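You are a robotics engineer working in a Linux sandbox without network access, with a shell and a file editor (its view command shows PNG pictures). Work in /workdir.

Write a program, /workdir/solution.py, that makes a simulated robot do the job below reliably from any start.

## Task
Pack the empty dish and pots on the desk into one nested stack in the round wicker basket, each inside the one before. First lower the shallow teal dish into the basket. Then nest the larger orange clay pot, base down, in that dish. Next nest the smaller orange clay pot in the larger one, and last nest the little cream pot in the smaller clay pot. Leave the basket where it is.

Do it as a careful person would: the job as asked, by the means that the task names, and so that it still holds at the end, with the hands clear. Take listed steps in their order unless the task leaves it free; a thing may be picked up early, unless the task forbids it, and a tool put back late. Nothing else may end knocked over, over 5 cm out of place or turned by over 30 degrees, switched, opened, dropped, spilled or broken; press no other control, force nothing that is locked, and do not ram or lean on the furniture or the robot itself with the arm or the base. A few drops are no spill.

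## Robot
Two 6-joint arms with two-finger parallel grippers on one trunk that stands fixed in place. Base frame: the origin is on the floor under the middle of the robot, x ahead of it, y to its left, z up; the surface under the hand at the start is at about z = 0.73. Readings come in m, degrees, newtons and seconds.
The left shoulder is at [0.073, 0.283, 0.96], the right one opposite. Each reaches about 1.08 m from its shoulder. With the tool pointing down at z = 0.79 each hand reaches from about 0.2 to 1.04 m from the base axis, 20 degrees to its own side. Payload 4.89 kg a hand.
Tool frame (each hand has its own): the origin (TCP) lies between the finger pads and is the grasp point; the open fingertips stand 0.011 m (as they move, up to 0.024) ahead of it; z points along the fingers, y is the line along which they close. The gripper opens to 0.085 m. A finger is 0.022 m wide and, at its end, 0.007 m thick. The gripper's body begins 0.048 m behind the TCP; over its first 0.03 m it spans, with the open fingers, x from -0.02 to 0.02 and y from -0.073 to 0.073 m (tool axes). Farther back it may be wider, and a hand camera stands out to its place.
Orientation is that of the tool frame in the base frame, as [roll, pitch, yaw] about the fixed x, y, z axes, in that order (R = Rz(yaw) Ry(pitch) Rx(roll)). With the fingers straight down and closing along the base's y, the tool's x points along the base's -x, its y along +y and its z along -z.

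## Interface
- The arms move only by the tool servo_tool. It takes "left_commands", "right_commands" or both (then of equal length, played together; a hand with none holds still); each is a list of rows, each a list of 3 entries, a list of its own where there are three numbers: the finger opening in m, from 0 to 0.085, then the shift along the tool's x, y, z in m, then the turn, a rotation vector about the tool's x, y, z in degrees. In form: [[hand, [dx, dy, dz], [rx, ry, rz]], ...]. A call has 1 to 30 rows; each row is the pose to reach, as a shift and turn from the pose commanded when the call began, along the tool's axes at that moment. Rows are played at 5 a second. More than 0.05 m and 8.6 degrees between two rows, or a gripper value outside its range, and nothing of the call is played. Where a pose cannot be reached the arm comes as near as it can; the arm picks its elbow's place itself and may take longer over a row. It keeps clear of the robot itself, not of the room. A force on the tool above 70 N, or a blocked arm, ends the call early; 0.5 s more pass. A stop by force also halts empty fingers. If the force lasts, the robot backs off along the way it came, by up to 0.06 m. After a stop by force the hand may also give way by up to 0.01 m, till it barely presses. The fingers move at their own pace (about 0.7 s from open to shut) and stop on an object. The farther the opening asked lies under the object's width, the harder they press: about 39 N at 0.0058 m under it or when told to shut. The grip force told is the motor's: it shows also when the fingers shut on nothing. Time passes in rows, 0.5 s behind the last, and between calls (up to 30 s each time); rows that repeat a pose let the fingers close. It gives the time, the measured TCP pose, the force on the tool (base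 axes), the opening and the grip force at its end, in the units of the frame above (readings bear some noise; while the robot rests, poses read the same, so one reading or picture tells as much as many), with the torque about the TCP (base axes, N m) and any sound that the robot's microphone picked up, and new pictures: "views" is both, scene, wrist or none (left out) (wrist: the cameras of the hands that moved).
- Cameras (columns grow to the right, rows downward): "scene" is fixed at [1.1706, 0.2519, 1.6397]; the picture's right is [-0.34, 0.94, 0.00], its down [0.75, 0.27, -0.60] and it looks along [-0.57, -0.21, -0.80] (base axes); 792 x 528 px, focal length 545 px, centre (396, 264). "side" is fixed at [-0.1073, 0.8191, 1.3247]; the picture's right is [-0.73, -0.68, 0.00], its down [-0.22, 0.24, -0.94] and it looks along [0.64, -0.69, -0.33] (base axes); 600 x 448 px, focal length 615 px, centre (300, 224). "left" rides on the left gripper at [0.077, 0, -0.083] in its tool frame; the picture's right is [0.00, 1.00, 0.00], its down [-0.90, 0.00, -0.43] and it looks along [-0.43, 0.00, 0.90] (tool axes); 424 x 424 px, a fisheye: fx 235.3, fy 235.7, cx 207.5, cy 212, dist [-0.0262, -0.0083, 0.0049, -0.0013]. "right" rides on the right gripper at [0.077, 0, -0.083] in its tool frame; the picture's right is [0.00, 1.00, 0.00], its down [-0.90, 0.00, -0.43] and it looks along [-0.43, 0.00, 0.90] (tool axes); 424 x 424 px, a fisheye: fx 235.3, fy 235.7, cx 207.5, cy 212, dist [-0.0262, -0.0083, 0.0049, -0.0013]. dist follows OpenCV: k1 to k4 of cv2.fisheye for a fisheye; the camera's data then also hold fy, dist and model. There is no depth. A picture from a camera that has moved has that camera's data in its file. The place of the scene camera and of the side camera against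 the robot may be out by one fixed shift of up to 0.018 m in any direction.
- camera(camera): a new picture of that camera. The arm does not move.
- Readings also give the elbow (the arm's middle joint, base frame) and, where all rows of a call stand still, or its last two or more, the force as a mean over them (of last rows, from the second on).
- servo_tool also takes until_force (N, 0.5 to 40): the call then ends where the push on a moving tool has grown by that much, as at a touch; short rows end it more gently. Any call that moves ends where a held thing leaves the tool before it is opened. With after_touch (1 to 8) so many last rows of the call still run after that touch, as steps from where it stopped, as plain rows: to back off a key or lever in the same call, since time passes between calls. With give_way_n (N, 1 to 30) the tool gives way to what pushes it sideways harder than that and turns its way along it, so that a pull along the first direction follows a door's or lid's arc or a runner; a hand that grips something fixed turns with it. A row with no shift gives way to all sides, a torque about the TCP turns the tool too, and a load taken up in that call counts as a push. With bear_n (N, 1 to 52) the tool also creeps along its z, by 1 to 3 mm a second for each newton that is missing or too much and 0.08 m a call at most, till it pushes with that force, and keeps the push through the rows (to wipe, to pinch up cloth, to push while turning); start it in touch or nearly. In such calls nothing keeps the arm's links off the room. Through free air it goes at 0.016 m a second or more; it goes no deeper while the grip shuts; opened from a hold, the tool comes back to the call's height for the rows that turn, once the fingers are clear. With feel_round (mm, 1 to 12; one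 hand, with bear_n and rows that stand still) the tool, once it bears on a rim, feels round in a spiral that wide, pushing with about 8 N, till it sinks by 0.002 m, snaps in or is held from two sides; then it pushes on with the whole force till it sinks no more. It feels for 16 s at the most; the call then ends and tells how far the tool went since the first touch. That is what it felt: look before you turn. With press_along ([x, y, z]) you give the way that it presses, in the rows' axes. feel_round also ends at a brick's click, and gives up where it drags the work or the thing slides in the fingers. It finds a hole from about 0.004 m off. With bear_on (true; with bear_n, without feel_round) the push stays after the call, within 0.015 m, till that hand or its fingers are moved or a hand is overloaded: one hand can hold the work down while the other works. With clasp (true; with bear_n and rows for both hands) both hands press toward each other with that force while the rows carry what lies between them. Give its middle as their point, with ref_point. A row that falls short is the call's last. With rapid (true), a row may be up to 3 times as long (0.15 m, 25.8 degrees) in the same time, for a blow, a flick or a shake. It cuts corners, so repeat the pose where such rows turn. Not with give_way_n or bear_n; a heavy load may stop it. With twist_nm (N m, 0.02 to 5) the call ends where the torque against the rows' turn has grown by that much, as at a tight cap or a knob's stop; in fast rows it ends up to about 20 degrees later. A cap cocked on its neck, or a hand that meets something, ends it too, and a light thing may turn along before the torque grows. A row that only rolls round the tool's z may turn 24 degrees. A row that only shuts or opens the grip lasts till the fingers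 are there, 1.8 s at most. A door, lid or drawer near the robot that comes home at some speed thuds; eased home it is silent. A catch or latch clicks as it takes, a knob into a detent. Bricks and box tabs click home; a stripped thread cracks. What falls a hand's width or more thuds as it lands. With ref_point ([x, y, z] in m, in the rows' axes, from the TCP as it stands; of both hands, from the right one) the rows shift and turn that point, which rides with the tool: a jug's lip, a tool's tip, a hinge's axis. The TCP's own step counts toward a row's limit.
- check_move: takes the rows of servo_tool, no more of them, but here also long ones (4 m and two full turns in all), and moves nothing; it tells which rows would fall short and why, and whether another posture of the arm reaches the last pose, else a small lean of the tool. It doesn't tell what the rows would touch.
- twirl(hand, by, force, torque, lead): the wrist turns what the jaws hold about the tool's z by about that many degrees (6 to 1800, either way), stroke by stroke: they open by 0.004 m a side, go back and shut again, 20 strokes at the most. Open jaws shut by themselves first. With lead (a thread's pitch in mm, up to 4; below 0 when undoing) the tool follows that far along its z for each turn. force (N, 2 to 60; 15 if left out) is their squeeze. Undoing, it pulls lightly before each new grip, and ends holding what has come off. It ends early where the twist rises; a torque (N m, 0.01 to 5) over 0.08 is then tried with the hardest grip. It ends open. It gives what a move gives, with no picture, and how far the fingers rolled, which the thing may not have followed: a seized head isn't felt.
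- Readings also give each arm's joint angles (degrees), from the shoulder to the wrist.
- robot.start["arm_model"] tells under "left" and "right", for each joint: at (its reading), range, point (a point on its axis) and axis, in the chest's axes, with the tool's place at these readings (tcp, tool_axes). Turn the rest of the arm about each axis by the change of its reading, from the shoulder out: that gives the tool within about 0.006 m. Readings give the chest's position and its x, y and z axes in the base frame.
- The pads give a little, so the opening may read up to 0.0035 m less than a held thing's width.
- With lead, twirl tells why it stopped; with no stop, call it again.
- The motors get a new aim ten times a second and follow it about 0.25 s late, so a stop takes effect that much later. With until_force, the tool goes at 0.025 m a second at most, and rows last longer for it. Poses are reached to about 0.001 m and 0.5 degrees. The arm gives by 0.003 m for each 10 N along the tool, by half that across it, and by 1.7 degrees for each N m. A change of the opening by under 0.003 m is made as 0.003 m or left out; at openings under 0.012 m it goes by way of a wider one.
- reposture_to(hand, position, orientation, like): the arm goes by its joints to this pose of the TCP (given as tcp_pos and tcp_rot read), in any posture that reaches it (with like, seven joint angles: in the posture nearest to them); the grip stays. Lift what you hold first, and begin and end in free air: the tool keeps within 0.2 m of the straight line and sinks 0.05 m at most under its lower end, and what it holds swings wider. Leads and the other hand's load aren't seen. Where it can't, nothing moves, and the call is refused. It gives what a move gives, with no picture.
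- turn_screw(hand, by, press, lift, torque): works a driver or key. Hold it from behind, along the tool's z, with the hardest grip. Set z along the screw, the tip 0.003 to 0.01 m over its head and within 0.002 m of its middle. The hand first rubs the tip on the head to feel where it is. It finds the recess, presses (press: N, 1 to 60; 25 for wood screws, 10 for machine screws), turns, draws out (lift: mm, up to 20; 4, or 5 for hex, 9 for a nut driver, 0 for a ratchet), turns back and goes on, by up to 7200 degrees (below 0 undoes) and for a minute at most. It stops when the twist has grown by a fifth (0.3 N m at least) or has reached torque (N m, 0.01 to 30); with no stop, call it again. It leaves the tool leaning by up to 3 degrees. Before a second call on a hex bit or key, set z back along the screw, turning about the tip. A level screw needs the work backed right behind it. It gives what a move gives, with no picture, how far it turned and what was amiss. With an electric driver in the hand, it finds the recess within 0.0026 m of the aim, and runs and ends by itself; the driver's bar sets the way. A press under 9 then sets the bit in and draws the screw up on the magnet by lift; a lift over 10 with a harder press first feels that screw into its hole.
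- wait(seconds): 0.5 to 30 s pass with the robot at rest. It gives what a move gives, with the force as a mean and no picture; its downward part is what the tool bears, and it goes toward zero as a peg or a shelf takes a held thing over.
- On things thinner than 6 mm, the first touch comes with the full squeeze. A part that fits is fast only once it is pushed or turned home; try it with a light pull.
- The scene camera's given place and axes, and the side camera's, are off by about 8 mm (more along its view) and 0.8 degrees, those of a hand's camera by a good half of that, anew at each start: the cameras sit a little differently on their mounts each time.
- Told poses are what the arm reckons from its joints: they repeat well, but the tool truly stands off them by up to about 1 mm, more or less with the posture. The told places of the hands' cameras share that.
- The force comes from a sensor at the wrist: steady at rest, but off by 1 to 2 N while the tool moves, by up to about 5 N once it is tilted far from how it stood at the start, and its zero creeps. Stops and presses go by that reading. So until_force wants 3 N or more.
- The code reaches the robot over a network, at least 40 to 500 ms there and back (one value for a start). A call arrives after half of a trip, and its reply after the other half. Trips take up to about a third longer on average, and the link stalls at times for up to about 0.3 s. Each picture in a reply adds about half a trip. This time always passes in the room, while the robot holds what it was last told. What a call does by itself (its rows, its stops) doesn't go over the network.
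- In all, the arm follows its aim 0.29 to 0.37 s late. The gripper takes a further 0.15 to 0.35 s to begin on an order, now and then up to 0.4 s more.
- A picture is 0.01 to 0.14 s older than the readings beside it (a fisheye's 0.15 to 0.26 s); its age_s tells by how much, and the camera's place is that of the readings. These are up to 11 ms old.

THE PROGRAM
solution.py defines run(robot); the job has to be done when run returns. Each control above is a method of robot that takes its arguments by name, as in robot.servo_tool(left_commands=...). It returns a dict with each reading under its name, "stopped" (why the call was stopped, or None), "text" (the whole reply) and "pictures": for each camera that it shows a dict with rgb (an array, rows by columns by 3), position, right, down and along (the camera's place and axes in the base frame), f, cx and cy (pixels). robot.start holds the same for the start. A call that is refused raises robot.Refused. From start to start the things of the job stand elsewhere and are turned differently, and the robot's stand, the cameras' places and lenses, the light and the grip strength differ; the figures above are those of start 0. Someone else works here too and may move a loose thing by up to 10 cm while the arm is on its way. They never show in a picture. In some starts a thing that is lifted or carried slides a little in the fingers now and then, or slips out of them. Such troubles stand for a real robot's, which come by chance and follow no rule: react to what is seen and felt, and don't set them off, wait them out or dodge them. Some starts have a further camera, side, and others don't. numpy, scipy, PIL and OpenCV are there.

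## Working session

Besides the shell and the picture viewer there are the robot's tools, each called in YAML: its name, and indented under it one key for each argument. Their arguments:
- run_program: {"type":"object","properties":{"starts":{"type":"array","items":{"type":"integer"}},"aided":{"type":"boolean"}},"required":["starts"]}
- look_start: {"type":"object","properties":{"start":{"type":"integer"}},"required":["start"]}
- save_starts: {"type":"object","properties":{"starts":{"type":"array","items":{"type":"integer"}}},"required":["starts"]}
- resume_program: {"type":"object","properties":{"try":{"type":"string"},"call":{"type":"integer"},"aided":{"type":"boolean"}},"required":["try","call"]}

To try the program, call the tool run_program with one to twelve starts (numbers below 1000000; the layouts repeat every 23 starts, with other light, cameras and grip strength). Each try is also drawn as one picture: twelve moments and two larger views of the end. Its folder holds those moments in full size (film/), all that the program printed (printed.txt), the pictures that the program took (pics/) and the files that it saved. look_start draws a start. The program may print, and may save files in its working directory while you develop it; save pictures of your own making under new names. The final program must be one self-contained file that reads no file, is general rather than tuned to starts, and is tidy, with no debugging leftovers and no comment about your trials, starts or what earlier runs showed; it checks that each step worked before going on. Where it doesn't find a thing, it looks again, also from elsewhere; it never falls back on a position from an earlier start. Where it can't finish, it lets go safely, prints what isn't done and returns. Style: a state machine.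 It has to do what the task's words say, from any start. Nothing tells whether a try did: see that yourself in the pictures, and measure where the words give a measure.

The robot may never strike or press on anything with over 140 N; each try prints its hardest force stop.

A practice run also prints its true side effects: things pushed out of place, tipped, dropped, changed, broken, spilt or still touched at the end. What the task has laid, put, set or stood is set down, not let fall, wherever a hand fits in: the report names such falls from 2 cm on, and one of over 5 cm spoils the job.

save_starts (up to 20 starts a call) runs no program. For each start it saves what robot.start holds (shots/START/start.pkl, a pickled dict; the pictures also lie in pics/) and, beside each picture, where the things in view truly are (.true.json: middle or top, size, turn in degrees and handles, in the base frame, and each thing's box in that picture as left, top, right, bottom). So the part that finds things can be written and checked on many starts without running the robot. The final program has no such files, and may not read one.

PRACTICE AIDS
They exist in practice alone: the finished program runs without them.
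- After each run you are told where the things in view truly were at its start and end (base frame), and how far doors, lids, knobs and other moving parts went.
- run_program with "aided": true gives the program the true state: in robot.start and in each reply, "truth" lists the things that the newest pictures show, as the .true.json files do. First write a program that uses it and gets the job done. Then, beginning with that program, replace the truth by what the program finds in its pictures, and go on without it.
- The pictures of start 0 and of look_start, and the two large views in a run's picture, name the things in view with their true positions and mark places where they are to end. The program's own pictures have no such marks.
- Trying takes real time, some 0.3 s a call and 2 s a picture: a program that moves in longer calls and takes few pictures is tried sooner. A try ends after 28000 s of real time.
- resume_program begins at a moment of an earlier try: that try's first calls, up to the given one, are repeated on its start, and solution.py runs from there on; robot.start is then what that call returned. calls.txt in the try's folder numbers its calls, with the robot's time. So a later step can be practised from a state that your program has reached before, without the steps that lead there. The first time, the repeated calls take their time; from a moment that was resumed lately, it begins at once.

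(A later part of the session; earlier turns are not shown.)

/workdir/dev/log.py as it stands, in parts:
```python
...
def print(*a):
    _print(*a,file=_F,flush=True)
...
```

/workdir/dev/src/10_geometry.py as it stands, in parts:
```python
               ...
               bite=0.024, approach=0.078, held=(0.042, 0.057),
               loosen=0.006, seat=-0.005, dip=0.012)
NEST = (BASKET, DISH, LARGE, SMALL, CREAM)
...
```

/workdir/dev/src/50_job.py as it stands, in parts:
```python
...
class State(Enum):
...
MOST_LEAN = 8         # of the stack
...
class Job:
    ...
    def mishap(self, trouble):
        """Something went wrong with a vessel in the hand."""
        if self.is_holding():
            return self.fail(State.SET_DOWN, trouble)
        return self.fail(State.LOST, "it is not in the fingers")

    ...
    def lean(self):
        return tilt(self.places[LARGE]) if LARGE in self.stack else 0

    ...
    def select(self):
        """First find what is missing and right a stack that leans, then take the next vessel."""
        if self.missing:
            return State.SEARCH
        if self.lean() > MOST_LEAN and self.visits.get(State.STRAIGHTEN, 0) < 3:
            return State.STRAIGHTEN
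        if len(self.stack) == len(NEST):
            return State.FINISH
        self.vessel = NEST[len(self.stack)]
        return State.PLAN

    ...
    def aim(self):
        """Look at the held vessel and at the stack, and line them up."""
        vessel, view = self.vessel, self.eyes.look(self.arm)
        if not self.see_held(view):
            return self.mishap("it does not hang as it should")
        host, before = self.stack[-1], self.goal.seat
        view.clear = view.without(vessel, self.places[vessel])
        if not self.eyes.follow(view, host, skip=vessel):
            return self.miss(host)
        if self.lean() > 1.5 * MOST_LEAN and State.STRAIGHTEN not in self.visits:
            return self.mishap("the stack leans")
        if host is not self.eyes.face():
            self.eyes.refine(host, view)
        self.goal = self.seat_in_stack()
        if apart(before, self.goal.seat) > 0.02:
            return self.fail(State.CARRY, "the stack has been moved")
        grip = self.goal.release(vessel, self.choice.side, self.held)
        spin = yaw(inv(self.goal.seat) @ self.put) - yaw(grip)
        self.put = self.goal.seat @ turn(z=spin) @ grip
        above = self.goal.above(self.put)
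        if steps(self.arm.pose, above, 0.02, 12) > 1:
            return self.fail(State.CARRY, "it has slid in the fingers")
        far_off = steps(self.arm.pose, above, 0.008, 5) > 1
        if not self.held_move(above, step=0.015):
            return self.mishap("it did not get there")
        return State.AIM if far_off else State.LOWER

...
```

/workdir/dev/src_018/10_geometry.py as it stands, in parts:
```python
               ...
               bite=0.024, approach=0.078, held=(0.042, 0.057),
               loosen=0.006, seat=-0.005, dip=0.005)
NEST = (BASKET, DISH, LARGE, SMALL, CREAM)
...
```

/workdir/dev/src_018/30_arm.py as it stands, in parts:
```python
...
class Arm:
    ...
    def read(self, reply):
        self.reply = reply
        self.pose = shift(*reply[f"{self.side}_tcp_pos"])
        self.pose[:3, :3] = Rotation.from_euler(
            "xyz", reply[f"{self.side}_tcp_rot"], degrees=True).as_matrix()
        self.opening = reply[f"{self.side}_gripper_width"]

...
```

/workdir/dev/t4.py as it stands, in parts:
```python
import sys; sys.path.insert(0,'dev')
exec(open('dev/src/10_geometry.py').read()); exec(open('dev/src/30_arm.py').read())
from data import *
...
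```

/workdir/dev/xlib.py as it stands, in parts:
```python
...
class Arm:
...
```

```bash
cd /workdir && cat dev/src/20_vision.py dev/src/25_room.py
```

```text
# ---------------------------------------------------------------- pictures

def likeness(colour, rgb):
    """How well pixels match a colour, from 0 to 1."""
    red, green, blue = np.moveaxis(rgb, -1, 0)
    redness, blueness = (red + 8) / (green + 16), (blue + 8) / (green + 8)
    if colour == "teal":
        return ramp((red + 12) / (green + 8), 0.95, 0.85) * ramp(blueness, 1.4, 1.2)
    if colour == "clay":
        return ramp(redness, 1.32, 1.46) * ramp(blueness, 1.1, 0.9)
    if colour == "wicker":
        return (ramp(redness, 1.05, 1.16) * ramp(redness, 1.6, 1.42)
                * ramp(blueness, 1.0, 0.9) * ramp(green, 150, 110))
    return ramp(redness, 0.72, 0.84) * ramp(redness, 1.26, 1.14) * ramp(blueness, 0.99, 0.92)


# Weights of red, green and blue that tell the inner side of an edge from the outer.
TEALER, REDDER = np.array([-1.5, 1.5, 0]), np.array([1.2, -1.6, 0])
BROWNER, BLUER = np.array([1.7, -2.7, 0.7]), np.array([-1.6, 0, 2.6])
DARKER = np.array([0, -1.0, 0])
WARMER = np.array([1.2, -1.0, 0])  # clay in front of the dark inside of a pot or of the basket


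class View:
    """A hand camera's picture, the camera's pose, and which pixels show the room."""

    def __init__(self, picture, mount, tool, opening):
        self.picture = picture
        self.rgb = cv2.GaussianBlur(picture["rgb"].astype(np.float32), (0, 0), 0.7)
        told = shift(*picture["position"])
        axes = np.array([picture["right"], picture["down"], picture["along"]]).T
        told[:3, :3] = Rotation.from_matrix(axes).as_matrix()
        self.camera = told @ mount
        self.eye = self.camera[:3, 3]
        self.fisheye = picture.get("model") == "fisheye"
        self.focus = np.array([picture["f"], picture.get("fy", picture["f"])])
        self.middle = np.array([picture["cx"], picture["cy"]])
        self.clear = np.ones(self.rgb.shape[:2], np.float32)
        if self.fisheye:
            rows, columns = np.indices(self.clear.shape)
            self.clear *= np.hypot(columns - self.middle[0], rows - self.middle[1]) < self.focus[0]
        balls = hand_balls(opening)[:FRONT_BALLS]
        centres = carry(tool, balls[:, :3])
        sizes = self.focus[0] * np.arcsin(balls[:, 3] / np.linalg.norm(centres - self.eye, axis=1))
        for pixel, size in zip(self.project(centres), sizes):
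            cv2.circle(self.clear, tuple(pixel.round().astype(int).tolist()), int(size), 0, -1)

    def without(self, vessel, pose):
        """Which pixels show the room and not this vessel."""
        pixels = self.project(carry(pose, vessel.hull(24))).clip(-999, 1999).astype(np.int32)
        return cv2.fillConvexPoly(self.clear.copy(), cv2.convexHull(pixels), 0)

    def project(self, points):
        local = (points - self.eye) @ self.camera[:3, :3]
        if self.fisheye:
            off = np.linalg.norm(local[..., :2], axis=-1) + 1e-12
            angle = np.arctan2(off, local[..., 2])
            scale = angle * np.polyval([*self.picture["dist"][::-1], 1], angle ** 2) / off
        else:
            scale = 1 / np.maximum(local[..., 2], 1e-6)
        return local[..., :2] * scale[..., None] * self.focus + self.middle

    def sample(self, points, *images):
        """What each image shows where these points lie; 0 outside of it."""
        pixels = self.project(points).astype(np.float32).reshape(-1, 2)
        count = len(pixels)
        pixels = np.resize(pixels, (count // 256 + 1, 256, 2)).clip(-9, 9999)
        return [cv2.remap(image, pixels, None, cv2.INTER_LINEAR)
                .reshape(-1, *image.shape[2:])[:count].reshape(points.shape[:-1] + image.shape[2:])
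                for image in images]


# ---------------------------------------------------------------- outlines

def pierces(drum, eye, points, until):
    """Whether the rays from the eye through the points (at 1) meet a drum before `until`."""
    (top, high), (bottom, low) = drum
    ray = points - eye
    climb = np.where(np.abs(ray[..., 2]) < 1e-9, 1e-9, ray[..., 2])
    ends = (-high - eye[..., 2]) / climb, (-low - eye[..., 2]) / climb
    first, last = np.maximum(np.minimum(*ends), 0), np.minimum(np.maximum(*ends), until)
    flare = (top - bottom) / (low - high)
    radius, growth = top + flare * (eye[..., 2] + high), flare * climb
    a = (ray[..., :2] ** 2).sum(-1) - growth ** 2
    b = (ray[..., :2] * eye[..., :2]).sum(-1) - radius * growth
    c = (eye[..., :2] ** 2).sum(-1) - radius ** 2
    nearest = np.clip(-b / np.maximum(a, 1e-12), first, last)
    return (first < last) & (np.min([(a * s + 2 * b) * s + c for s in (first, nearest, last)], 0) < 0)


def hides(vessel, pose, eye, points, until=1.0):
    """Which points a vessel hides from the eye; what shows through its mouth is not hidden."""
    eye, points = carry(inv(pose), eye[None])[0], carry(inv(pose), points)
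    hidden = np.any([pierces(drum, eye, points, until) for drum in vessel.drums], 0)
    if until > 1:
        return hidden
    entry = eye + (points - eye) * (eye[2] / (eye[2] - points[..., 2:] + 1e-12))
    within = (np.linalg.norm(points[..., :2], axis=-1) < vessel.mouth) & (points[..., 2] > -vessel.height)
    return hidden & ~(within & (np.linalg.norm(entry[..., :2], axis=-1) < vessel.mouth) & (eye[2] > 0))


def outward(points, tangents, eye, inside):
    """Directions across an edge as the eye sees it, away from a point inside."""
    across = unit(np.cross(tangents, points - eye))
    return across * np.sign((across * (points - inside)).sum(-1, keepdims=True))


def silhouette(vessel, eye, count):
    """For eyes (n, 1, 3) in a vessel's frame: points round its outline, the outward
    direction at each, and which of them do lie on the outline."""
    spokes, parts = ring(count), []
    for drum in vessel.drums:
        (top, high), (bottom, low) = drum
        skirt = top + (top - bottom) / (low - high) * (eye[..., 2] + high)
        facing = (eye * spokes).sum(-1) > skirt
        edges = [(top * spokes - high * UP, np.cross(UP, spokes), facing != (eye[..., 2] > -high)),
                 (bottom * spokes - low * UP, np.cross(UP, spokes), facing != (eye[..., 2] < -low))]
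        level = np.linalg.norm(eye[..., :2], axis=-1) + 1e-12
        number = int(np.ceil(count * (low - high) / (2 * np.pi * top)))
        shares = (np.arange(number)[:, None] + 0.5) / number
        for side in (-1, 1):
            angle = np.arctan2(eye[..., 1], eye[..., 0]) + side * np.arccos(np.clip(skirt / level, -1, 1))
            spoke = np.stack([np.cos(angle), np.sin(angle), 0 * angle], -1)
            flank = (bottom - top) * spoke - (low - high) * UP
            edges.append((top * spoke - high * UP + shares * flank, flank, np.abs(skirt) < level))
        for points, tangents, shown in edges:
            across = outward(points, tangents, eye, -(high + low) / 2 * UP)
            for other in vessel.drums:
                if other != drum:
                    shown = shown & ~pierces(other, eye, points + 0.001 * across, 9.0)
            parts.append((np.broadcast_to(points, across.shape), across,
                          np.broadcast_to(shown, across.shape[:-1])))
    return [np.concatenate(column, 1) for column in zip(*parts)]


def rim_circle(radius, eye, count):
    """The same for a circle round the mouth."""
    points = radius * ring(count)
    across = outward(points, np.cross(UP, points), eye, 0)
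    shown = np.broadcast_to(unit(eye)[..., 2] > 0.2, across.shape[:-1])
    return np.broadcast_to(points, across.shape), across, shown


def edges_of(vessel, eye, count, sunk=False):
    """The edges by which a vessel is known: each with the way its inner side differs, and
    whether it must show. A pot that has sunk into another shows only its rim."""
    if vessel is CREAM:
        mouth = rim_circle(vessel.mouth, eye, count)
        outside = rim_circle(vessel.radius, eye, count) if sunk else silhouette(vessel, eye, count)
        return [(mouth, DARKER, True), (outside, BLUER, not mouth[2].any())]
    if sunk:
        return [(rim_circle(vessel.radius, eye, count), -DARKER, True)]
    if vessel is DISH:  # its glossy outside mirrors the desk
        points, across, shown = rim_circle(vessel.radius, eye, count)
        free = ~pierces(vessel.drums[0], eye, points + 0.001 * across, 9.0)
        return [((points, across, shown & free), TEALER, True),
                ((points, across, shown & ~free), TEALER, False)]
    return [(silhouette(vessel, eye, count), REDDER if vessel.colour == "clay" else BROWNER, True)]


# ---------------------------------------------------------------- finding and measuring

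def match(vessel, poses, view):
    """For each pose: the summed evidence along the vessel's outline, and how much of it shows."""
    eye = carry(inv(poses), view.eye[None])
    (points, across, shown), contrast, _ = edges_of(vessel, eye, 16)[-1 if is_lying(poses[0]) else 0]
    margin = min(0.009, vessel.radius / 4)
    inner, clear_in = view.sample(carry(poses, points - margin * across), view.rgb, view.clear)
    outer, clear_out = view.sample(carry(poses, points + margin * across), view.rgb, view.clear)
    weight = shown * clear_in * clear_out / shown.sum(1, keepdims=True).clip(1)
    step = (inner - outer) @ contrast / (np.maximum(inner, outer)[..., :2].mean(-1) + 20)
    evidence = likeness(vessel.colour, inner) * ramp(step, 0.03, 0.2)
    if vessel is CREAM:
        evidence *= ramp(likeness("clay", outer), 1, 0)
    else:
        evidence *= 1 - likeness(vessel.colour, outer)
    return (weight * evidence).sum(1), weight.sum(1)


@dataclass
class Sighting:
    pose: np.ndarray
    support: float          # share of the visible outline that has an edge on it
    seen: float             # share of the outline that is visible

    @property
    def good(self):
        return self.support > 0.6 and self.seen > 0.25


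def edge_offsets(vessel, pose, view, reach, others, sunk):
    """Rows (point, outward direction, how far out the picture's edge lies, its weight, its
    tolerance, whether it must show) for the visible edges, and the share that is visible."""
    rows, total = [], 0
    eye = carry(inv(pose), view.eye[None])[None]
    pixel = np.linalg.norm(eye) / view.focus[0]
    offsets = np.linspace(-1, 1, 33) * (reach + 3 * pixel)
    gap = int(np.clip(round(1.5 * pixel / (offsets[1] - offsets[0])), 1, 6))
    for (points, across, shown), contrast, due in edges_of(vessel, eye, 72, sunk):
        points, across = carry(pose, points[shown]), across[shown] @ pose[:3, :3].T
        rgb, clear = view.sample(points[:, None] + offsets[:, None] * across[:, None],
                                 view.rgb, view.clear)
        visible, (backed, alike) = clear[:, 12:21].min(1) > 0.5, np.zeros((2, len(points)), bool)
        for (other, where), aside in product(others.items(), (0, 0.003)):
            visible &= ~hides(other, where, view.eye, points + aside * across)
            if contrast is REDDER and other.colour in ("clay", "wicker"):
                behind = hides(other, where, view.eye, points + aside * across, 9.0)
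                backed |= behind
                alike |= behind & (other.colour == "clay")
        step = rgb[:, :-2 * gap] - rgb[:, 2 * gap:]
        fall = np.where(backed[:, None], step @ WARMER, step @ contrast)
        fall /= rgb[..., :2].mean(-1).max(1, keepdims=True) + 20
        fall *= clear[:, :-2 * gap] * clear[:, 2 * gap:]
        fitting = ndimage.maximum_filter1d(likeness(vessel.colour, rgb), 4 * gap + 1)[:, :-2 * gap]
        fall *= 0.2 + 0.8 * fitting
        places = offsets[gap:-gap]
        best = (fall * (1 - 0.5 * (places / offsets[-1]) ** 2)).argmax(1)
        near = np.abs(np.arange(len(places)) - best[:, None]) <= gap
        peak = near * np.maximum(fall - 0.6 * fall.max(1, keepdims=True, where=near, initial=0), 0)
        found = (peak @ places) / (peak.sum(1) + 1e-12)
        weight = ramp(fall[np.arange(len(best)), best], 0.02, 0.10)
        tolerance = np.full(len(best), 0.013 * vessel.radius + 0.6 * pixel)
        rows.append(np.c_[points, across, found, weight, tolerance, due & ~alike][visible])
        total += due * len(points)
    rows = np.concatenate(rows)
    return rows, rows[:, -1].sum() / max(total, 1)


def fit_outline(vessel, guess, view, slack, others, sunk, pivot, widest):
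    state, pose, stiffness = np.zeros(6), guess, slack ** -2.0
    for reach in np.r_[widest, np.geomspace(widest, 0.0015, 5)]:
        rows, seen = edge_offsets(vessel, pose, view, reach, others, sunk)
        points, across = carry(inv(pivot), rows[:, :3]), rows[:, 3:6] @ pivot[:3, :3]
        found, weight, tolerance, due = rows[:, 6:].T
        levers = np.c_[across, np.cross(points - state[:3], across)]
        change = np.zeros(6)
        for spread in np.geomspace(reach, reach / 4, 4):
            trust = weight / (1 + ((found - levers @ change) / (tolerance + spread)) ** 2) ** 2
            trust = trust / (2 * tolerance) ** 2
            normal = levers.T @ (trust[:, None] * levers) + np.diag(stiffness)
            change = np.linalg.solve(normal, levers.T @ (trust * found) - stiffness * state)
        state = state + change
        pose = about(guess, pivot, shift(*state[:3]) @ turn(*np.degrees(state[3:])))
    agree = weight * (np.abs(found - levers @ change) < 1.8 * tolerance)
    return Sighting(pose, agree @ due / max(due.sum(), 1), seen)


def measure(vessel, guess, view, slack, others, sunk=False, pivot=None):
    """Fit a vessel's outline to the edges in a picture. The slack tells how far it may be from
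    the guess, along and about the axes of a pivot. Others are vessels that may hide it."""
    pivot = shift(*guess[:3, 3]) if pivot is None else pivot
    slack = np.r_[slack[:3], np.radians(slack[3:])].clip(1e-5)
    widest = min(1.5 * slack[:3].max() + slack[3:].max() * vessel.height / 2, 0.4 * vessel.radius)
    seen = fit_outline(vessel, guess, view, slack, others, sunk, pivot, widest)
    if seen.support < 0.9:  # a wide search can be drawn to a neighbour's edge
        near = fit_outline(vessel, guess, view, slack, others, sunk, pivot, widest / 4)
        seen = near if near.support > seen.support + 0.05 else seen
    return seen


def candidates(vessel, views, poses, others):
    """The few likeliest of these poses, no two of them close together."""
    middles = carry(poses, -vessel.height / 2 * UP[None])[:, 0]
    lying = len(poses) and is_lying(poses[0])
    likely = np.zeros(len(poses), bool)
    for view in views:
        tinted = likeness(vessel.colour, view.rgb) * view.clear
        red, green, blue = np.moveaxis(view.rgb + 8, -1, 0)
        if vessel is CREAM and lying:
            tinted *= blue / red > cv2.blur(blue / red, (91, 91)) + 0.02
        elif vessel is CREAM:
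            tinted *= green < 0.8 * ndimage.maximum_filter(green, 61)
        likely |= view.sample(middles if lying else poses[:, :3, 3], cv2.blur(tinted, (7, 7)))[0] > 0.3
    for other, where in others.items():
        if where[2, 3] - other.height < DESK + 0.02:
            likely &= np.linalg.norm(middles[:, :2] - where[:2, 3], axis=1) > other.radius + vessel.radius / 3
    poses, middles, best = poses[likely], middles[likely], []
    if len(poses):
        evidence, shown = np.sum([match(vessel, poses, view) for view in views], 0)
        scores = evidence / (shown + 0.3)
        while len(best) < 4 and scores.max() > 0.2:
            best.append(poses[scores.argmax()])
            scores[np.linalg.norm(middles - middles[scores.argmax()], axis=1) < 0.03] = 0
    return best


def faces(pose, view):
    """Whether a vessel's mouth is turned toward a camera."""
    return unit(view.eye - pose[:3, 3]) @ pose[:3, 2] > 0.2


def desk_poses(vessel, lying):
    """Poses all over the desk, upright or on the side."""
    attitudes, step = [np.eye(4)], 0.008
    if lying:
        (wide, high), (narrow, low) = vessel.outline[1], vessel.outline[-1]
        lean = 90 - np.degrees(np.arctan2(wide - narrow, low - high))
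        attitudes, step = [turn(z=way) @ turn(y=lean) for way in range(0, 360, 20)], 0.012
    x, y = np.mgrid[0.45:1.15:step, -0.6:0.7:step].reshape(2, -1)
    poses = np.array([vessel.on_desk(0, 0, attitude) for attitude in attitudes])[:, None].repeat(len(x), 1)
    poses[..., 0, 3], poses[..., 1, 3] = x, y
    return poses.reshape(-1, 4, 4)


# ---------------------------------------------------------------- the room

class Room:
    """Where the vessels are, and the space that the other things on the desk take up."""

    CELL = 0.01
    CORNER = np.array([0.40, -0.75, DESK + 0.01])
    CELLS = (90, 155, 28)

    def __init__(self):
        self.places = {}
        self.solid = np.ones(self.CELLS, bool)
        self.gaps = None

    def carve(self, views):
        """Clear the space through which a camera sees bare desk or floor."""
        for view in views:
            red, green, blue = np.moveaxis(view.rgb, -1, 0)
            bare = (red > 0.95 * green) & (blue < 0.92 * green) & (red < 1.7 * green) & (red > 60)
            bare = cv2.erode(bare * view.clear, np.ones((3, 3)))
            for vessel, pose in self.places.items():
                bare *= view.without(vessel, pose)
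            cells = np.argwhere(self.solid)
            self.solid[tuple(cells.T)] = view.sample(self.CORNER + self.CELL * cells, bare)[0] < 0.9
        columns = self.CORNER[:2] + self.CELL * np.moveaxis(np.indices(self.CELLS[:2]), 0, -1)
        for vessel, pose in self.places.items():
            self.solid[np.linalg.norm(columns - pose[:2, 3], axis=-1) < vessel.radius + 0.012] = False
        heights = np.logical_and.accumulate(self.solid, axis=2).sum(2)
        heights = ndimage.grey_opening(ndimage.grey_closing(heights, 5), 2)
        free = np.arange(self.CELLS[2]) >= heights[..., None]
        self.gaps = (ndimage.distance_transform_edt(free) - 0.5) * self.CELL

    def distance(self, points, ignore=()):
        """How far points are from everything that is on the desk."""
        cells = (points - self.CORNER) / self.CELL
        inside = np.clip(cells, 0, np.array(self.CELLS) - 1)
        gaps = ndimage.map_coordinates(self.gaps, np.moveaxis(inside, -1, 0), order=1)
        gaps = np.hypot(gaps.clip(0), self.CELL * np.linalg.norm(cells - inside, axis=-1))
        for vessel, pose in self.places.items():
            if vessel not in ignore:
                local = carry(inv(pose), points)
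                beside = np.linalg.norm(local[..., :2], axis=-1) - vessel.radius
                beyond = np.abs(local[..., 2] + vessel.height / 2) - vessel.height / 2
                gaps = np.minimum(gaps, np.hypot(beside.clip(0), beyond.clip(0)))
        return gaps
```

```bash
cd /workdir && cat dev/src/30_arm.py dev/src/35_eyes.py dev/log.py dev/fault.py dev/summ.py
```

```text
# ---------------------------------------------------------------- the arms

class Arm:
    """One arm: its latest readings, its reach and its moves."""

    MOST_ROWS = 30

    def __init__(self, robot, side):
        self.robot, self.side = robot, side
        self.outward = 1 if side == "left" else -1
        model = robot.start["arm_model"][side]
        base, shoulder, _, elbow, wrist1, wrist2, flange = np.array(model["point"])
        across, forward, tcp = np.array(model["axis"][1]), np.array(model["axis"][5]), model["tcp"]

        def in_plane(link):
            return np.linalg.norm(link - (link @ across) * across)

        self.shoulder = base + robot.start["chest position"]
        self.upper, self.fore = in_plane(elbow - shoulder), in_plane(wrist1 - elbow)
        self.offset = (base - wrist2) @ across
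        self.knuckle = abs((flange - wrist2) @ forward)
        self.hand = abs((tcp - wrist2) @ np.array(model["axis"][6]))
        self.home = shift(0.42, 0.48 * self.outward, 1.08) @ turn(z=20 * self.outward) @ DOWN
        self.grip = OPEN
        self.read(robot.start)

    def read(self, reply):
        self.reply = reply
        self.pose = shift(*reply[f"{self.side}_tcp_pos"])
        self.pose[:3, :3] = Rotation.from_euler(
            "xyz", reply[f"{self.side}_tcp_rot"], degrees=True).as_matrix()
        self.opening = reply[f"{self.side}_gripper_width"]

    def posture(self, poses):
        """For tool poses: the reach to spare, the wrist's roll, and points along
        the wrist and the forearm."""
        x, y, z, tcp = (poses[..., :3, k] for k in range(4))
        centre = tcp - self.hand * z
        dx, dy = centre[..., 0] - self.shoulder[0], centre[..., 1] - self.shoulder[1]
        swing = np.arctan2(dy, dx) + np.arcsin(np.clip(self.offset / np.hypot(dx, dy), -1, 1))
        across = np.stack([-np.sin(swing), np.cos(swing), 0 * swing], -1)
        forward = np.cross(z, across)
        forward /= np.linalg.norm(forward, axis=-1, keepdims=True)
        knuckle = centre - self.knuckle * forward
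        wrist = knuckle + self.offset * across
        span = np.linalg.norm(wrist - self.shoulder, axis=-1)
        roll = np.degrees(np.arctan2((y * forward).sum(-1), -(x * forward).sum(-1)))
        forearm = wrist + 0.2 * (self.shoulder + 0.2 * UP - wrist)
        return self.upper + self.fore - span, roll, np.stack([centre, knuckle, wrist, forearm], -2)

    def balls(self, poses, opening, load=None):
        """Centres and radii of balls that cover the arm, its hand and points of a load."""
        own = hand_balls(opening)
        if load is not None:
            own = np.vstack([own, np.c_[load, np.full(len(load), 0.002)]])
        links = self.posture(poses)[2]
        return (np.concatenate([carry(poses, own[:, :3]), links], -2),
                np.r_[own[:, 3], np.full(links.shape[-2], 0.06)])

    def play(self, poses, **options):
        """Run the tool through these poses; True where nothing stopped it."""
        for first in range(0, len(poses), self.MOST_ROWS):
            part = inv(self.pose) @ np.array(poses[first:first + self.MOST_ROWS])
            rows = [[float(self.grip), row[:3, 3].tolist(), turn_of(row).tolist()] for row in part]
            self.read(self.robot.servo_tool(**{f"{self.side}_commands": rows}, **options))
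            if self.reply["stopped"]:
                return False
        return True

    def move(self, *way, step=0.035):
        """Go straight from pose to pose, easing in and out; True where the tool got there."""
        poses, last = [], self.pose
        for pose in way:
            count = steps(last, pose, step, 6.5)
            shares = np.arange(1, count + 1) if count < 3 else np.r_[np.arange(0.35, count), count]
            poses += list(blend(last, pose, shares / count))
            last = pose
        return self.play(poses + [last] * 2) and steps(self.pose, last, 0.006, 3) == 1

    def feel(self, pose, force=3.5):
        """Creep toward a pose until the hand meets something; tells how far short it ends."""
        count = steps(self.pose, pose, 0.005, 3)
        self.play(blend(self.pose, pose, np.arange(1, count + 1) / count), until_force=force)
        return float(np.linalg.norm((pose - self.pose)[:3, 3]))

    def set_fingers(self, opening):
        self.grip = min(opening, OPEN)
        self.play([self.pose] * 5)


# ---------------------------------------------------------------- keeping track

class Eyes:
    """Takes pictures and keeps the vessels' places in the room up to date."""

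    def __init__(self, robot, room, stack):
        self.robot, self.room, self.stack = robot, room, stack
        self.mounts = {"left": np.eye(4), "right": np.eye(4)}

    def shoot(self, arm):
        picture = self.robot.camera(camera=arm.side)["pictures"][arm.side]
        return arm.side, picture, arm.pose, arm.opening

    def develop(self, shot):
        side, picture, tool, opening = shot
        return View(picture, self.mounts[side], tool, opening)

    def look(self, arm):
        return self.develop(self.shoot(arm))

    def others(self, vessel):
        return {other: pose for other, pose in self.room.places.items() if other is not vessel}

    def guess_places(self, views):
        """Rough places, from cameras that are not yet calibrated."""
        for vessel in (DISH, LARGE, SMALL, BASKET, CREAM):
            found = candidates(vessel, views, desk_poses(vessel, False), self.others(vessel))
            if found:
                self.room.places[vessel] = found[0]

    def calibrate(self, shots):
        """Find how the hand cameras truly sit: a vessel must be in one place from all sides."""
        vessels, sides = list(self.room.places), list(self.mounts)
        sights = []
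        for shot, vessel in product(shots, vessels):
            view = self.develop(shot)
            seen = measure(vessel, self.room.places[vessel], view, (0.012, 0.012, 0.012, 0, 0, 0),
                           self.others(vessel))
            if seen.support > 0.7 and seen.seen > 0.6:
                sights.append((sides.index(shot[0]), vessels.index(vessel), view.camera,
                               (inv(view.camera) @ seen.pose)[:3, 3]))
        if not sights:
            return
        hand, which, cameras, local = (np.array(column) for column in zip(*sights))
        rims = np.array([self.room.places[vessel][:3, 3] for vessel in vessels])
        ranges = np.linalg.norm(local, axis=1, keepdims=True)

        def mounts(values):
            return np.array([shift(*row[:3]) @ turn(*row[3:]) for row in values[:12].reshape(2, 6)])

        def misfit(values):
            places = rims + values[12:].reshape(-1, 3)
            bearings = unit(carry(inv(cameras @ mounts(values)[hand]), places[which, None])[:, 0])
            errors = (bearings - local / ranges) / (0.001 + 0.0003 / ranges)
            return np.r_[errors.ravel(), values[:12] / np.tile(np.repeat([0.004, 0.4], 3), 2),
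                         values[12:] / np.tile([0.05, 0.05, 0.001], len(rims))]

        values = least_squares(misfit, np.zeros(12 + rims.size), loss="soft_l1", x_scale="jac").x
        for side, mount in zip(sides, mounts(values)):
            self.mounts[side] = self.mounts[side] @ mount
        for vessel, change in zip(vessels, values[12:].reshape(-1, 3)):
            self.room.places[vessel] = shift(*change[:2]) @ self.room.places[vessel]

    def face(self):
        """The vessel by which the stack is seen best."""
        return LARGE if LARGE in self.stack else BASKET

    def placed(self, vessel, pose):
        """All places, were a vessel in this pose. In the stack, what it holds goes
        with it, and what holds it follows its foot."""
        places = {**self.room.places, vessel: pose}
        if vessel in self.stack and vessel in self.room.places:
            old, index = self.room.places[vessel], self.stack.index(vessel)
            slid = shift(*(vessel.rocker(pose) - vessel.rocker(old))[:2, 3])
            places.update({outer: slid @ places[outer] for outer in self.stack[:index]})
            places.update({inner: pose @ inv(old) @ places[inner] for inner in self.stack[index + 1:]})
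        return places

    def settle(self, vessel, pose):
        self.room.places.update(self.placed(vessel, pose))

    def over_basket(self, pose):
        return BASKET in self.room.places and apart(pose, self.room.places[BASKET]) < BASKET.radius

    def at_rest(self, vessel, guess, view):
        """Measure a vessel that rests where it is guessed, give or take a little."""
        others = self.placed(vessel, guess)
        del others[vessel]
        if vessel is LARGE and vessel in self.stack:
            return measure(vessel, guess, view, (0.002, 0.002, 0.0005, 6, 6, 0), others,
                           pivot=vessel.rocker(guess))
        if vessel not in self.stack and self.over_basket(guess):
            return measure(vessel, guess, view, (0.004, 0.004, 0.005, 4, 4, 0), others,
                           sunk=vessel in (SMALL, CREAM))
        if is_lying(guess):
            return measure(vessel, guess, view, (0.008, 0.008, 0.0005, 0, 0, 10), others)
        seen = measure(vessel, guess, view, (0.008, 0.008, 0.0005, 0, 0, 0), others)
        return Sighting(at_height(seen.pose, guess[2, 3]), seen.support, seen.seen)

    def in_seat(self, vessel, seat, view):
        """Measure a vessel that stands in another, where it may also lean."""
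        seen = self.at_rest(vessel, seat, view)
        if seen.support < 0.85:
            leaning = [about(seat, vessel.rocker(seat), turn(*lean * axis))
                       for lean, axis in product((10, 22), ring(8))]
            askew = [self.at_rest(vessel, guess, view) for guess in leaning]
            seen = max(seen, *askew, key=lambda other: other.support * other.good + 0.1 * (other is seen))
        return seen

    def spots(self, vessel, lying, near):
        """The poses in which a vessel could be resting."""
        poses = desk_poses(vessel, lying)
        if vessel in self.stack[1:]:
            poses[:, 2, 3] = self.room.places[vessel][2, 3]
        if near is not None:
            poses = poses[np.linalg.norm(poses[:, :2, 3] - near[:2, 3], axis=1) < 0.14]
        if vessel in self.room.places:
            axis = np.outer((0, 0.5, 1) if lying else (0,), -vessel.height * UP)
            poses = poses[self.room.distance(carry(poses, axis), NEST).min(1) > 0.005]
        return poses

    def find(self, vessel, views, stances, near=None):
        """Search pictures for a vessel, lying or not; True where they agree on a place."""
        others = {other: pose for other, pose in self.others(vessel).items()
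                  if not {vessel, other} <= set(self.stack)}
        guesses = [guess for lying in stances
                   for guess in candidates(vessel, views, self.spots(vessel, lying, near), others)]
        if vessel is CREAM:  # its outline does not tell which end is open
            guesses += [guess @ shift(z=-vessel.height) @ turn(x=180)
                        for guess in guesses if is_lying(guess)]
        best, best_score = None, 0
        for guess in guesses:
            sightings = [self.at_rest(vessel, guess, view) for view in views]
            seen = sum(sighting.seen for sighting in sightings)
            support = sum(sighting.support * sighting.seen for sighting in sightings) / (seen + 1e-9)
            score = support * seen ** 0.3 + 0.02 * sum(faces(guess, view) for view in views)
            if support > 0.72 and seen > 0.45 * np.sqrt(len(views)) and score > best_score:
                best = max(sightings, key=lambda sighting: sighting.support * sighting.seen).pose
                best_score = score
        if best is not None:
            self.settle(vessel, best)
        return best is not None

    def follow(self, view, focus, skip=None):
        """Check every vessel that should show in a picture, as someone may have moved it.
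        True where the one in focus was seen."""
        focus = self.face() if focus in self.stack else focus
        confirmed = False
        for vessel in (self.face(), *NEST[len(self.stack):]):
            if vessel is skip or vessel not in self.room.places:
                continue
            old = self.room.places[vessel]
            may_lean = vessel is focus and vessel in self.stack[1:]
            seen = (self.in_seat if may_lean else self.at_rest)(vessel, old, view)
            if vessel is focus and seen.good:
                self.settle(vessel, seen.pose)
                confirmed = True
            elif vessel is focus or (seen.seen > 0.5 and not seen.good):
                confirmed |= self.find(vessel, [view], [is_lying(old)], old) and vessel is focus
        return confirmed

    def refine(self, vessel, view):
        """Measure where just in the stack its innermost vessel sits."""
        seen = measure(vessel, self.room.places[vessel], view, (0.002, 0.002, 0, 0, 0, 0),
                       self.others(vessel), sunk=vessel is SMALL)
        if seen.good:
            self.room.places[vessel] = seen.pose

    def in_hand(self, vessel, guess, view, arm):
        """Measure a held vessel. The pads leave it little play but to slide and swing between them."""
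        guess = hanging(vessel, guess, arm.pose, arm.opening)
        pads = arm.pose @ shift(z=fingertip(arm.opening) - vessel.bite / 2)
        play = np.array([0.002, 0.0005, 0.002, 2, 5, 1])
        seen = measure(vessel, guess, view, play, self.others(vessel), pivot=pads)
        if seen.support < 0.9:
            swung = [measure(vessel, about(guess, pads, turn(y=swing)), view, 2 * play,
                             self.others(vessel), pivot=pads) for swing in (-24, -12, 0, 12, 24)]
            seen = max(seen, *swung, key=lambda other: other.support + 0.1 * (other is seen))
        return seen



# ======== development logging only ========
import pickle as _pk
_F=open('log.txt','w'); _print=print
def print(*a):
    _print(*a,file=_F,flush=True)
_N={'sorting dish':DISH,'wicker pot':BASKET,'brush pot':CREAM}; _S={BASKET:'B',DISH:'D',LARGE:'L',SMALL:'S',CREAM:'C'}
class _R:
    def __init__(s,r): s._r=r; s.start=r.start; s.Refused=r.Refused; s.T={}; s.clock=0; s.n=0; s.calls=[]; s._note(r.start)
    def _note(s,r):
        s.clock=r.get('clock',s.clock)
        for t in r.get('truth') or []:
            if 'size' not in t: continue
            n=_N.get(t['name'])
            if t['name']=='clay flower pot': n=LARGE if max(t['size'])>0.11 else SMALL
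            if n: s.T[n]=t
        if r.get('stopped') and 'as much as was asked' not in r['stopped']: print('    STOP',r['stopped'][:200])
        if 'sound' in r.get('text','') and 'heard' in str(r.keys()): print('    SOUND',[v for k,v in r.items() if 'heard' in k])
    def __getattr__(s,k):
        f=getattr(s._r,k)
        def g(**a):
            r=f(**a); s.n+=1; s._note(r); return r
        return g
_meas=measure; _M=[]; _VW=[]; _cur=[None]
def measure(vessel,guess,view,slack,others,sunk=False,pivot=None):
    m=_meas(vessel,guess,view,slack,others,sunk,pivot); j=_cur[0]; views=[view]
    if j is not None and j.vessel is not None:
        ids=[]
        for w in views:
            if not hasattr(w,'id'): w.id=len(_VW); _VW.append(getattr(w,'shot',None))
            ids.append(w.id)
        _M.append(dict(v=_S[vessel],guess=guess,views=ids,slack=slack,others={_S[k]:p for k,p in (others or {}).items()},sunk=sunk,pivot=pivot,pose=m.pose,support=m.support,seen=m.seen,state=j._state,cur=_S[j.vessel],truth={_S[k]:t for k,t in j.robot.T.items()}))
    return m
_dev=Eyes.develop
def _develop(s,shot):
    w=_dev(s,shot); w.shot=(shot[1],s.mounts[shot[0]],shot[2],shot[3]); return w
Eyes.develop=_develop
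_cal=Eyes.calibrate
def _calibrate(s,shots):
    _pk.dump((shots,{_S[k]:t for k,t in _cur[0].robot.T.items()}),open('survey.pkl','wb')); _cal(s,shots)
Eyes.calibrate=_calibrate
def _wrap(name):
    f=getattr(Job,name)
    def g(j):
        j._state=name; n0=len(_M); out=f(j); R=j.robot; a=j.arm
        def desc(v):
            if v not in j.places: return _S[v]+':?'
            p=j.places[v]; c=(p@shift(z=-v.height/2))[:3,3]; t=R.T.get(v)
            ms=[m for m in _M[n0:] if m['v']==_S[v]]
            q=' q%.2f/%.2f'%(ms[-1]['support'],ms[-1]['seen']) if ms else ''
            if t is None: return '%s %s t%.0f%s'%(_S[v],c.round(3),tilt(p),q)
            return '%s %s t%s err%s t%.0f%s'%(_S[v],t['centre'],t['tilt'],((c-t['centre'])*1000).round().astype(int).tolist(),tilt(p),q)
        vs=list(NEST) if name in('survey','finish') else [] if name in ('select','plan') else [LARGE,BASKET] if name=='straighten' else [j.vessel]+([NEST[NEST.index(j.vessel)-1]] if name in('aim','check','release','lower') else [])
        x=''
        if name=='plan' and j.choice: x='%s cost %.2f side %d tooltilt %.0f roll %.0f hosts %d'%(j.choice.arm.side,j.choice.cost,j.choice.side,tilt(j.choice.pick@DOWN),j.choice.arm.posture(j.choice.pick)[1],len(j.goal.hosts))
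        if name=='lower': x='dz %.1f'%(1000*(a.pose-j.put)[2,3])
        if name!='select': print('%3d %5.1f %-8s'%(R.n,R.clock,name),' | '.join(desc(v) for v in vs),'w%.1f'%(a.opening*1000),'f%s'%np.round(a.reply[a.side+'_contact_force'],0).astype(int).tolist(),x)
        return out
    setattr(Job,name,g)
for _s in State:
    if _s is not State.DONE: _wrap(_s.name.lower())
def run(robot):
    np.set_printoptions(suppress=True,precision=4)
    j=Job(_R(robot)); _cur[0]=j
    try: j.run()
    finally:
        _pk.dump((_M,_VW),open('log.pkl','wb'))

# ======== development faults only ========
_rng=np.random.default_rng(); _done=set()
_carry=Job.carry
def _fcarry(j):
    k=_S[j.vessel]; a=j.arm
    if k in _FAULT.get('topple','') and ('t',k) not in _done:
        _done.add(('t',k)); v=j.vessel; p=j.places[v]; c=p@shift(z=-v.height/2)
        best=None
        for n in range(40):
            ang=_rng.uniform(0,6.283); goal=raised(c@turn(55*np.cos(ang),55*np.sin(ang),0)@inv(c)@a.pose,0.012)
            cost=j.planner.strain(a,goal[None,None],0.06,[v])[0]+BLOCKED*(goal[2,2]>-0.5)
            if best is None or cost<best[0]: best=(cost,goal)
            if cost<8: break
        j.held_move(raised(a.pose,0.015),best[1]); a.set_fingers(a.opening+0.03); a.set_fingers(a.opening); print('FAULT topple',k,round(best[0],1))
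        return State.LOST
    if k in _FAULT.get('drop','') and ('d',k) not in _done:
        _done.add(('d',k)); j.held_move(raised(a.pose,_rng.uniform(0.02,0.09))); a.set_fingers(a.opening+0.02); print('FAULT drop',k); return State.LOST
    if k in _FAULT.get('stack','') and ('s',k) not in _done:
        _done.add(('s',k)); ang=_rng.uniform(0,6.283); d=_FAULT.get('by',0.09)
        for m in j.stack: j.places[m]=shift(d*np.cos(ang),d*np.sin(ang))@j.places[m]
        j.goal=j.seat_in_stack(); print('FAULT stack',k,round(ang,1))
    return _carry(j)
Job.carry=_fcarry
_lower=Job.lower
def _flower(j):
    k=_S[j.vessel]; a=j.arm
    if k in _FAULT.get('over','') and ('o',k) not in _done and j.goal.hosts:
        _done.add(('o',k)); j.held_move(shift(*_rng.normal(0,0.006,2))@a.pose); a.set_fingers(a.opening+0.02); print('FAULT over',k); return State.LOST
    if k in _FAULT.get('askew','') and ('a',k) not in _done and j.goal.hosts:
        _done.add(('a',k)); v=j.vessel; ang=_rng.uniform(0,6.283); f=j.goal.seat@shift(z=-v.height)
        j.put=raised(f@turn(16*np.cos(ang),16*np.sin(ang),0)@inv(f)@j.put,0.006); j.held_move(raised(j.put,j.goal.entry)); a.feel(j.put); print('FAULT askew',k); return State.RELEASE
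    return _lower(j)
Job.lower=_flower
_select=Job.select
def _fselect(j):
    k=_S[j.stack[-1]]
    if k in _FAULT.get('lean','') and ('l',k) not in _done and not j.missing:
        _done.add(('l',k)); ang=_rng.uniform(0,6.283); way=np.array([np.cos(ang),np.sin(ang),0]); p=j.places[LARGE]
        fake=about(LARGE.righted(p),LARGE.rocker(LARGE.righted(p)),turn(*0.5*np.cross(UP,way)))
        arm,(clear,before,after),cost=j.planner.push(fake); j.use(arm); j.travel(clear,0); arm.feel(before); arm.feel(shift(*-0.023*way)@after,force=6); arm.move(clear)
        arm.move(shift(*(j.places[BASKET]-clear)[:2,3])@clear); ok=j.eyes.follow(j.eyes.look(arm),LARGE)
        print('FAULT lean',k,round(np.degrees(ang)),ok,'est',round(j.lean()),'true',j.robot.T[LARGE]['tilt'],'cost',round(cost,1))
    return _select(j)
Job.select=_fselect
import sys,glob,re,os
for d in sorted(glob.glob(f'/workdir/runs/{sys.argv[1]}_*'),key=lambda d:int(d.split('start')[-1])):
    if not os.path.exists(d+'/log.txt'): print(d,'no log'); continue
    L=open(d+'/log.txt').read().splitlines()
    notes=[l.strip()[:110] for l in L if not re.match(r'\s*\d+ +[\d.]+ [a-z]',l)]
    # falls: true z at lower minus true z at release
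    falls=[];last=None;errs=[]
    for l in L:
        m=re.match(r'\s*\d+ +[\d.]+ (\w+) +(\w) \[([^\]]*)\] t([\d.]+) err\[([^\]]*)\]',l)
        if not m: continue
        z=float(m[3].split(',')[2]); e=[int(v) for v in m[5].split(',')]
        if m[1]=='lower': last=z
        if m[1]=='check' and last: falls.append('%s%d/t%s'%(m[2],round(1000*(last-z)),m[4])); last=None
        if m[1] in('approach','lift','aim','check'):
            for mm in re.finditer(r'(\w) \[[^\]]*\] t[\d.]+ err\[([^\]]*)\] t\d+(?: q([\d.]+)/([\d.]+))?',l):
                e=max(abs(int(v)) for v in mm[2].split(','))
                if e>4 or (mm[3] and float(mm[3])<0.72): errs.append(f'{m[1]}:{mm[1]}:{e}:q{mm[3]}')
    fin=[l for l in L if ' finish ' in l]; falls.append('end '+'/'.join(re.findall(r'\] t([\d.]+) err',fin[-1])) if fin else 'nofinish')
    falls+=['STR->'+re.search(r'\] t([\d.]+) err',l)[1] for l in L if ' straighten ' in l]
    print(os.path.basename(d),L[-2].split()[:2],' '.join(falls),'|',' '.join(errs)); 
    for n in notes:
        if 'All are' not in n: print('      ',n)
```

```bash
cd /workdir && cp -r dev/src dev/src_022 && cat dev/ed.py && python3 - <<'E'
import sys; sys.path.insert(0,'dev')
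import re
p='dev/src/10_geometry.py'; s=open(p).read(); s=s.replace("seat=-0.005, dip=0.012)","seat=-0.005, dip=0.005)"); open(p,'w').write(s)
p='dev/src/50_job.py'; s=open(p).read()
s=s.replace("if self.lean() > MOST_LEAN and self.visits.get(State.STRAIGHTEN, 0) < 3:","if self.lean() > MOST_LEAN and self.visits.get(State.STRAIGHTEN, 0) < 0:")
s=s.replace("""        if self.lean() > 1.5 * MOST_LEAN and State.STRAIGHTEN not in self.visits:
            return self.mishap("the stack leans")
""","")
open(p,'w').write(s)
p='dev/log.py'; s=open(p).read()
s=s.replace("def run(robot):","""_sf=Arm.set_fingers
def _set_fingers(a,o):
    w=a.opening; r=_sf(a,o)
    if o>0: print('%3d %5.1f fingers %.1f -> %.1f asked %.1f'%(a.robot.n,a.robot.clock,1000*w,1000*a.opening,1000*o),np.round(a.reply[a.side+'_contact_force'],0),a.reply[a.side+'_gripper_force'])
    return r
Arm.set_fingers=_set_fingers
def run(robot):""")
open(p,'w').write(s)
E
dev/build.sh log
```

```text
def sub(path,old,new,count=1):
    s=open(path).read(); assert s.count(old)>=1,(path,old); open(path,'w').write(s.replace(old,new,count))
def between(path,a,b,new):
    s=open(path).read(); i=s.index(a); j=s.index(b,i); open(path,'w').write(s[:i]+new+s[j:])
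1420 solution.py
```

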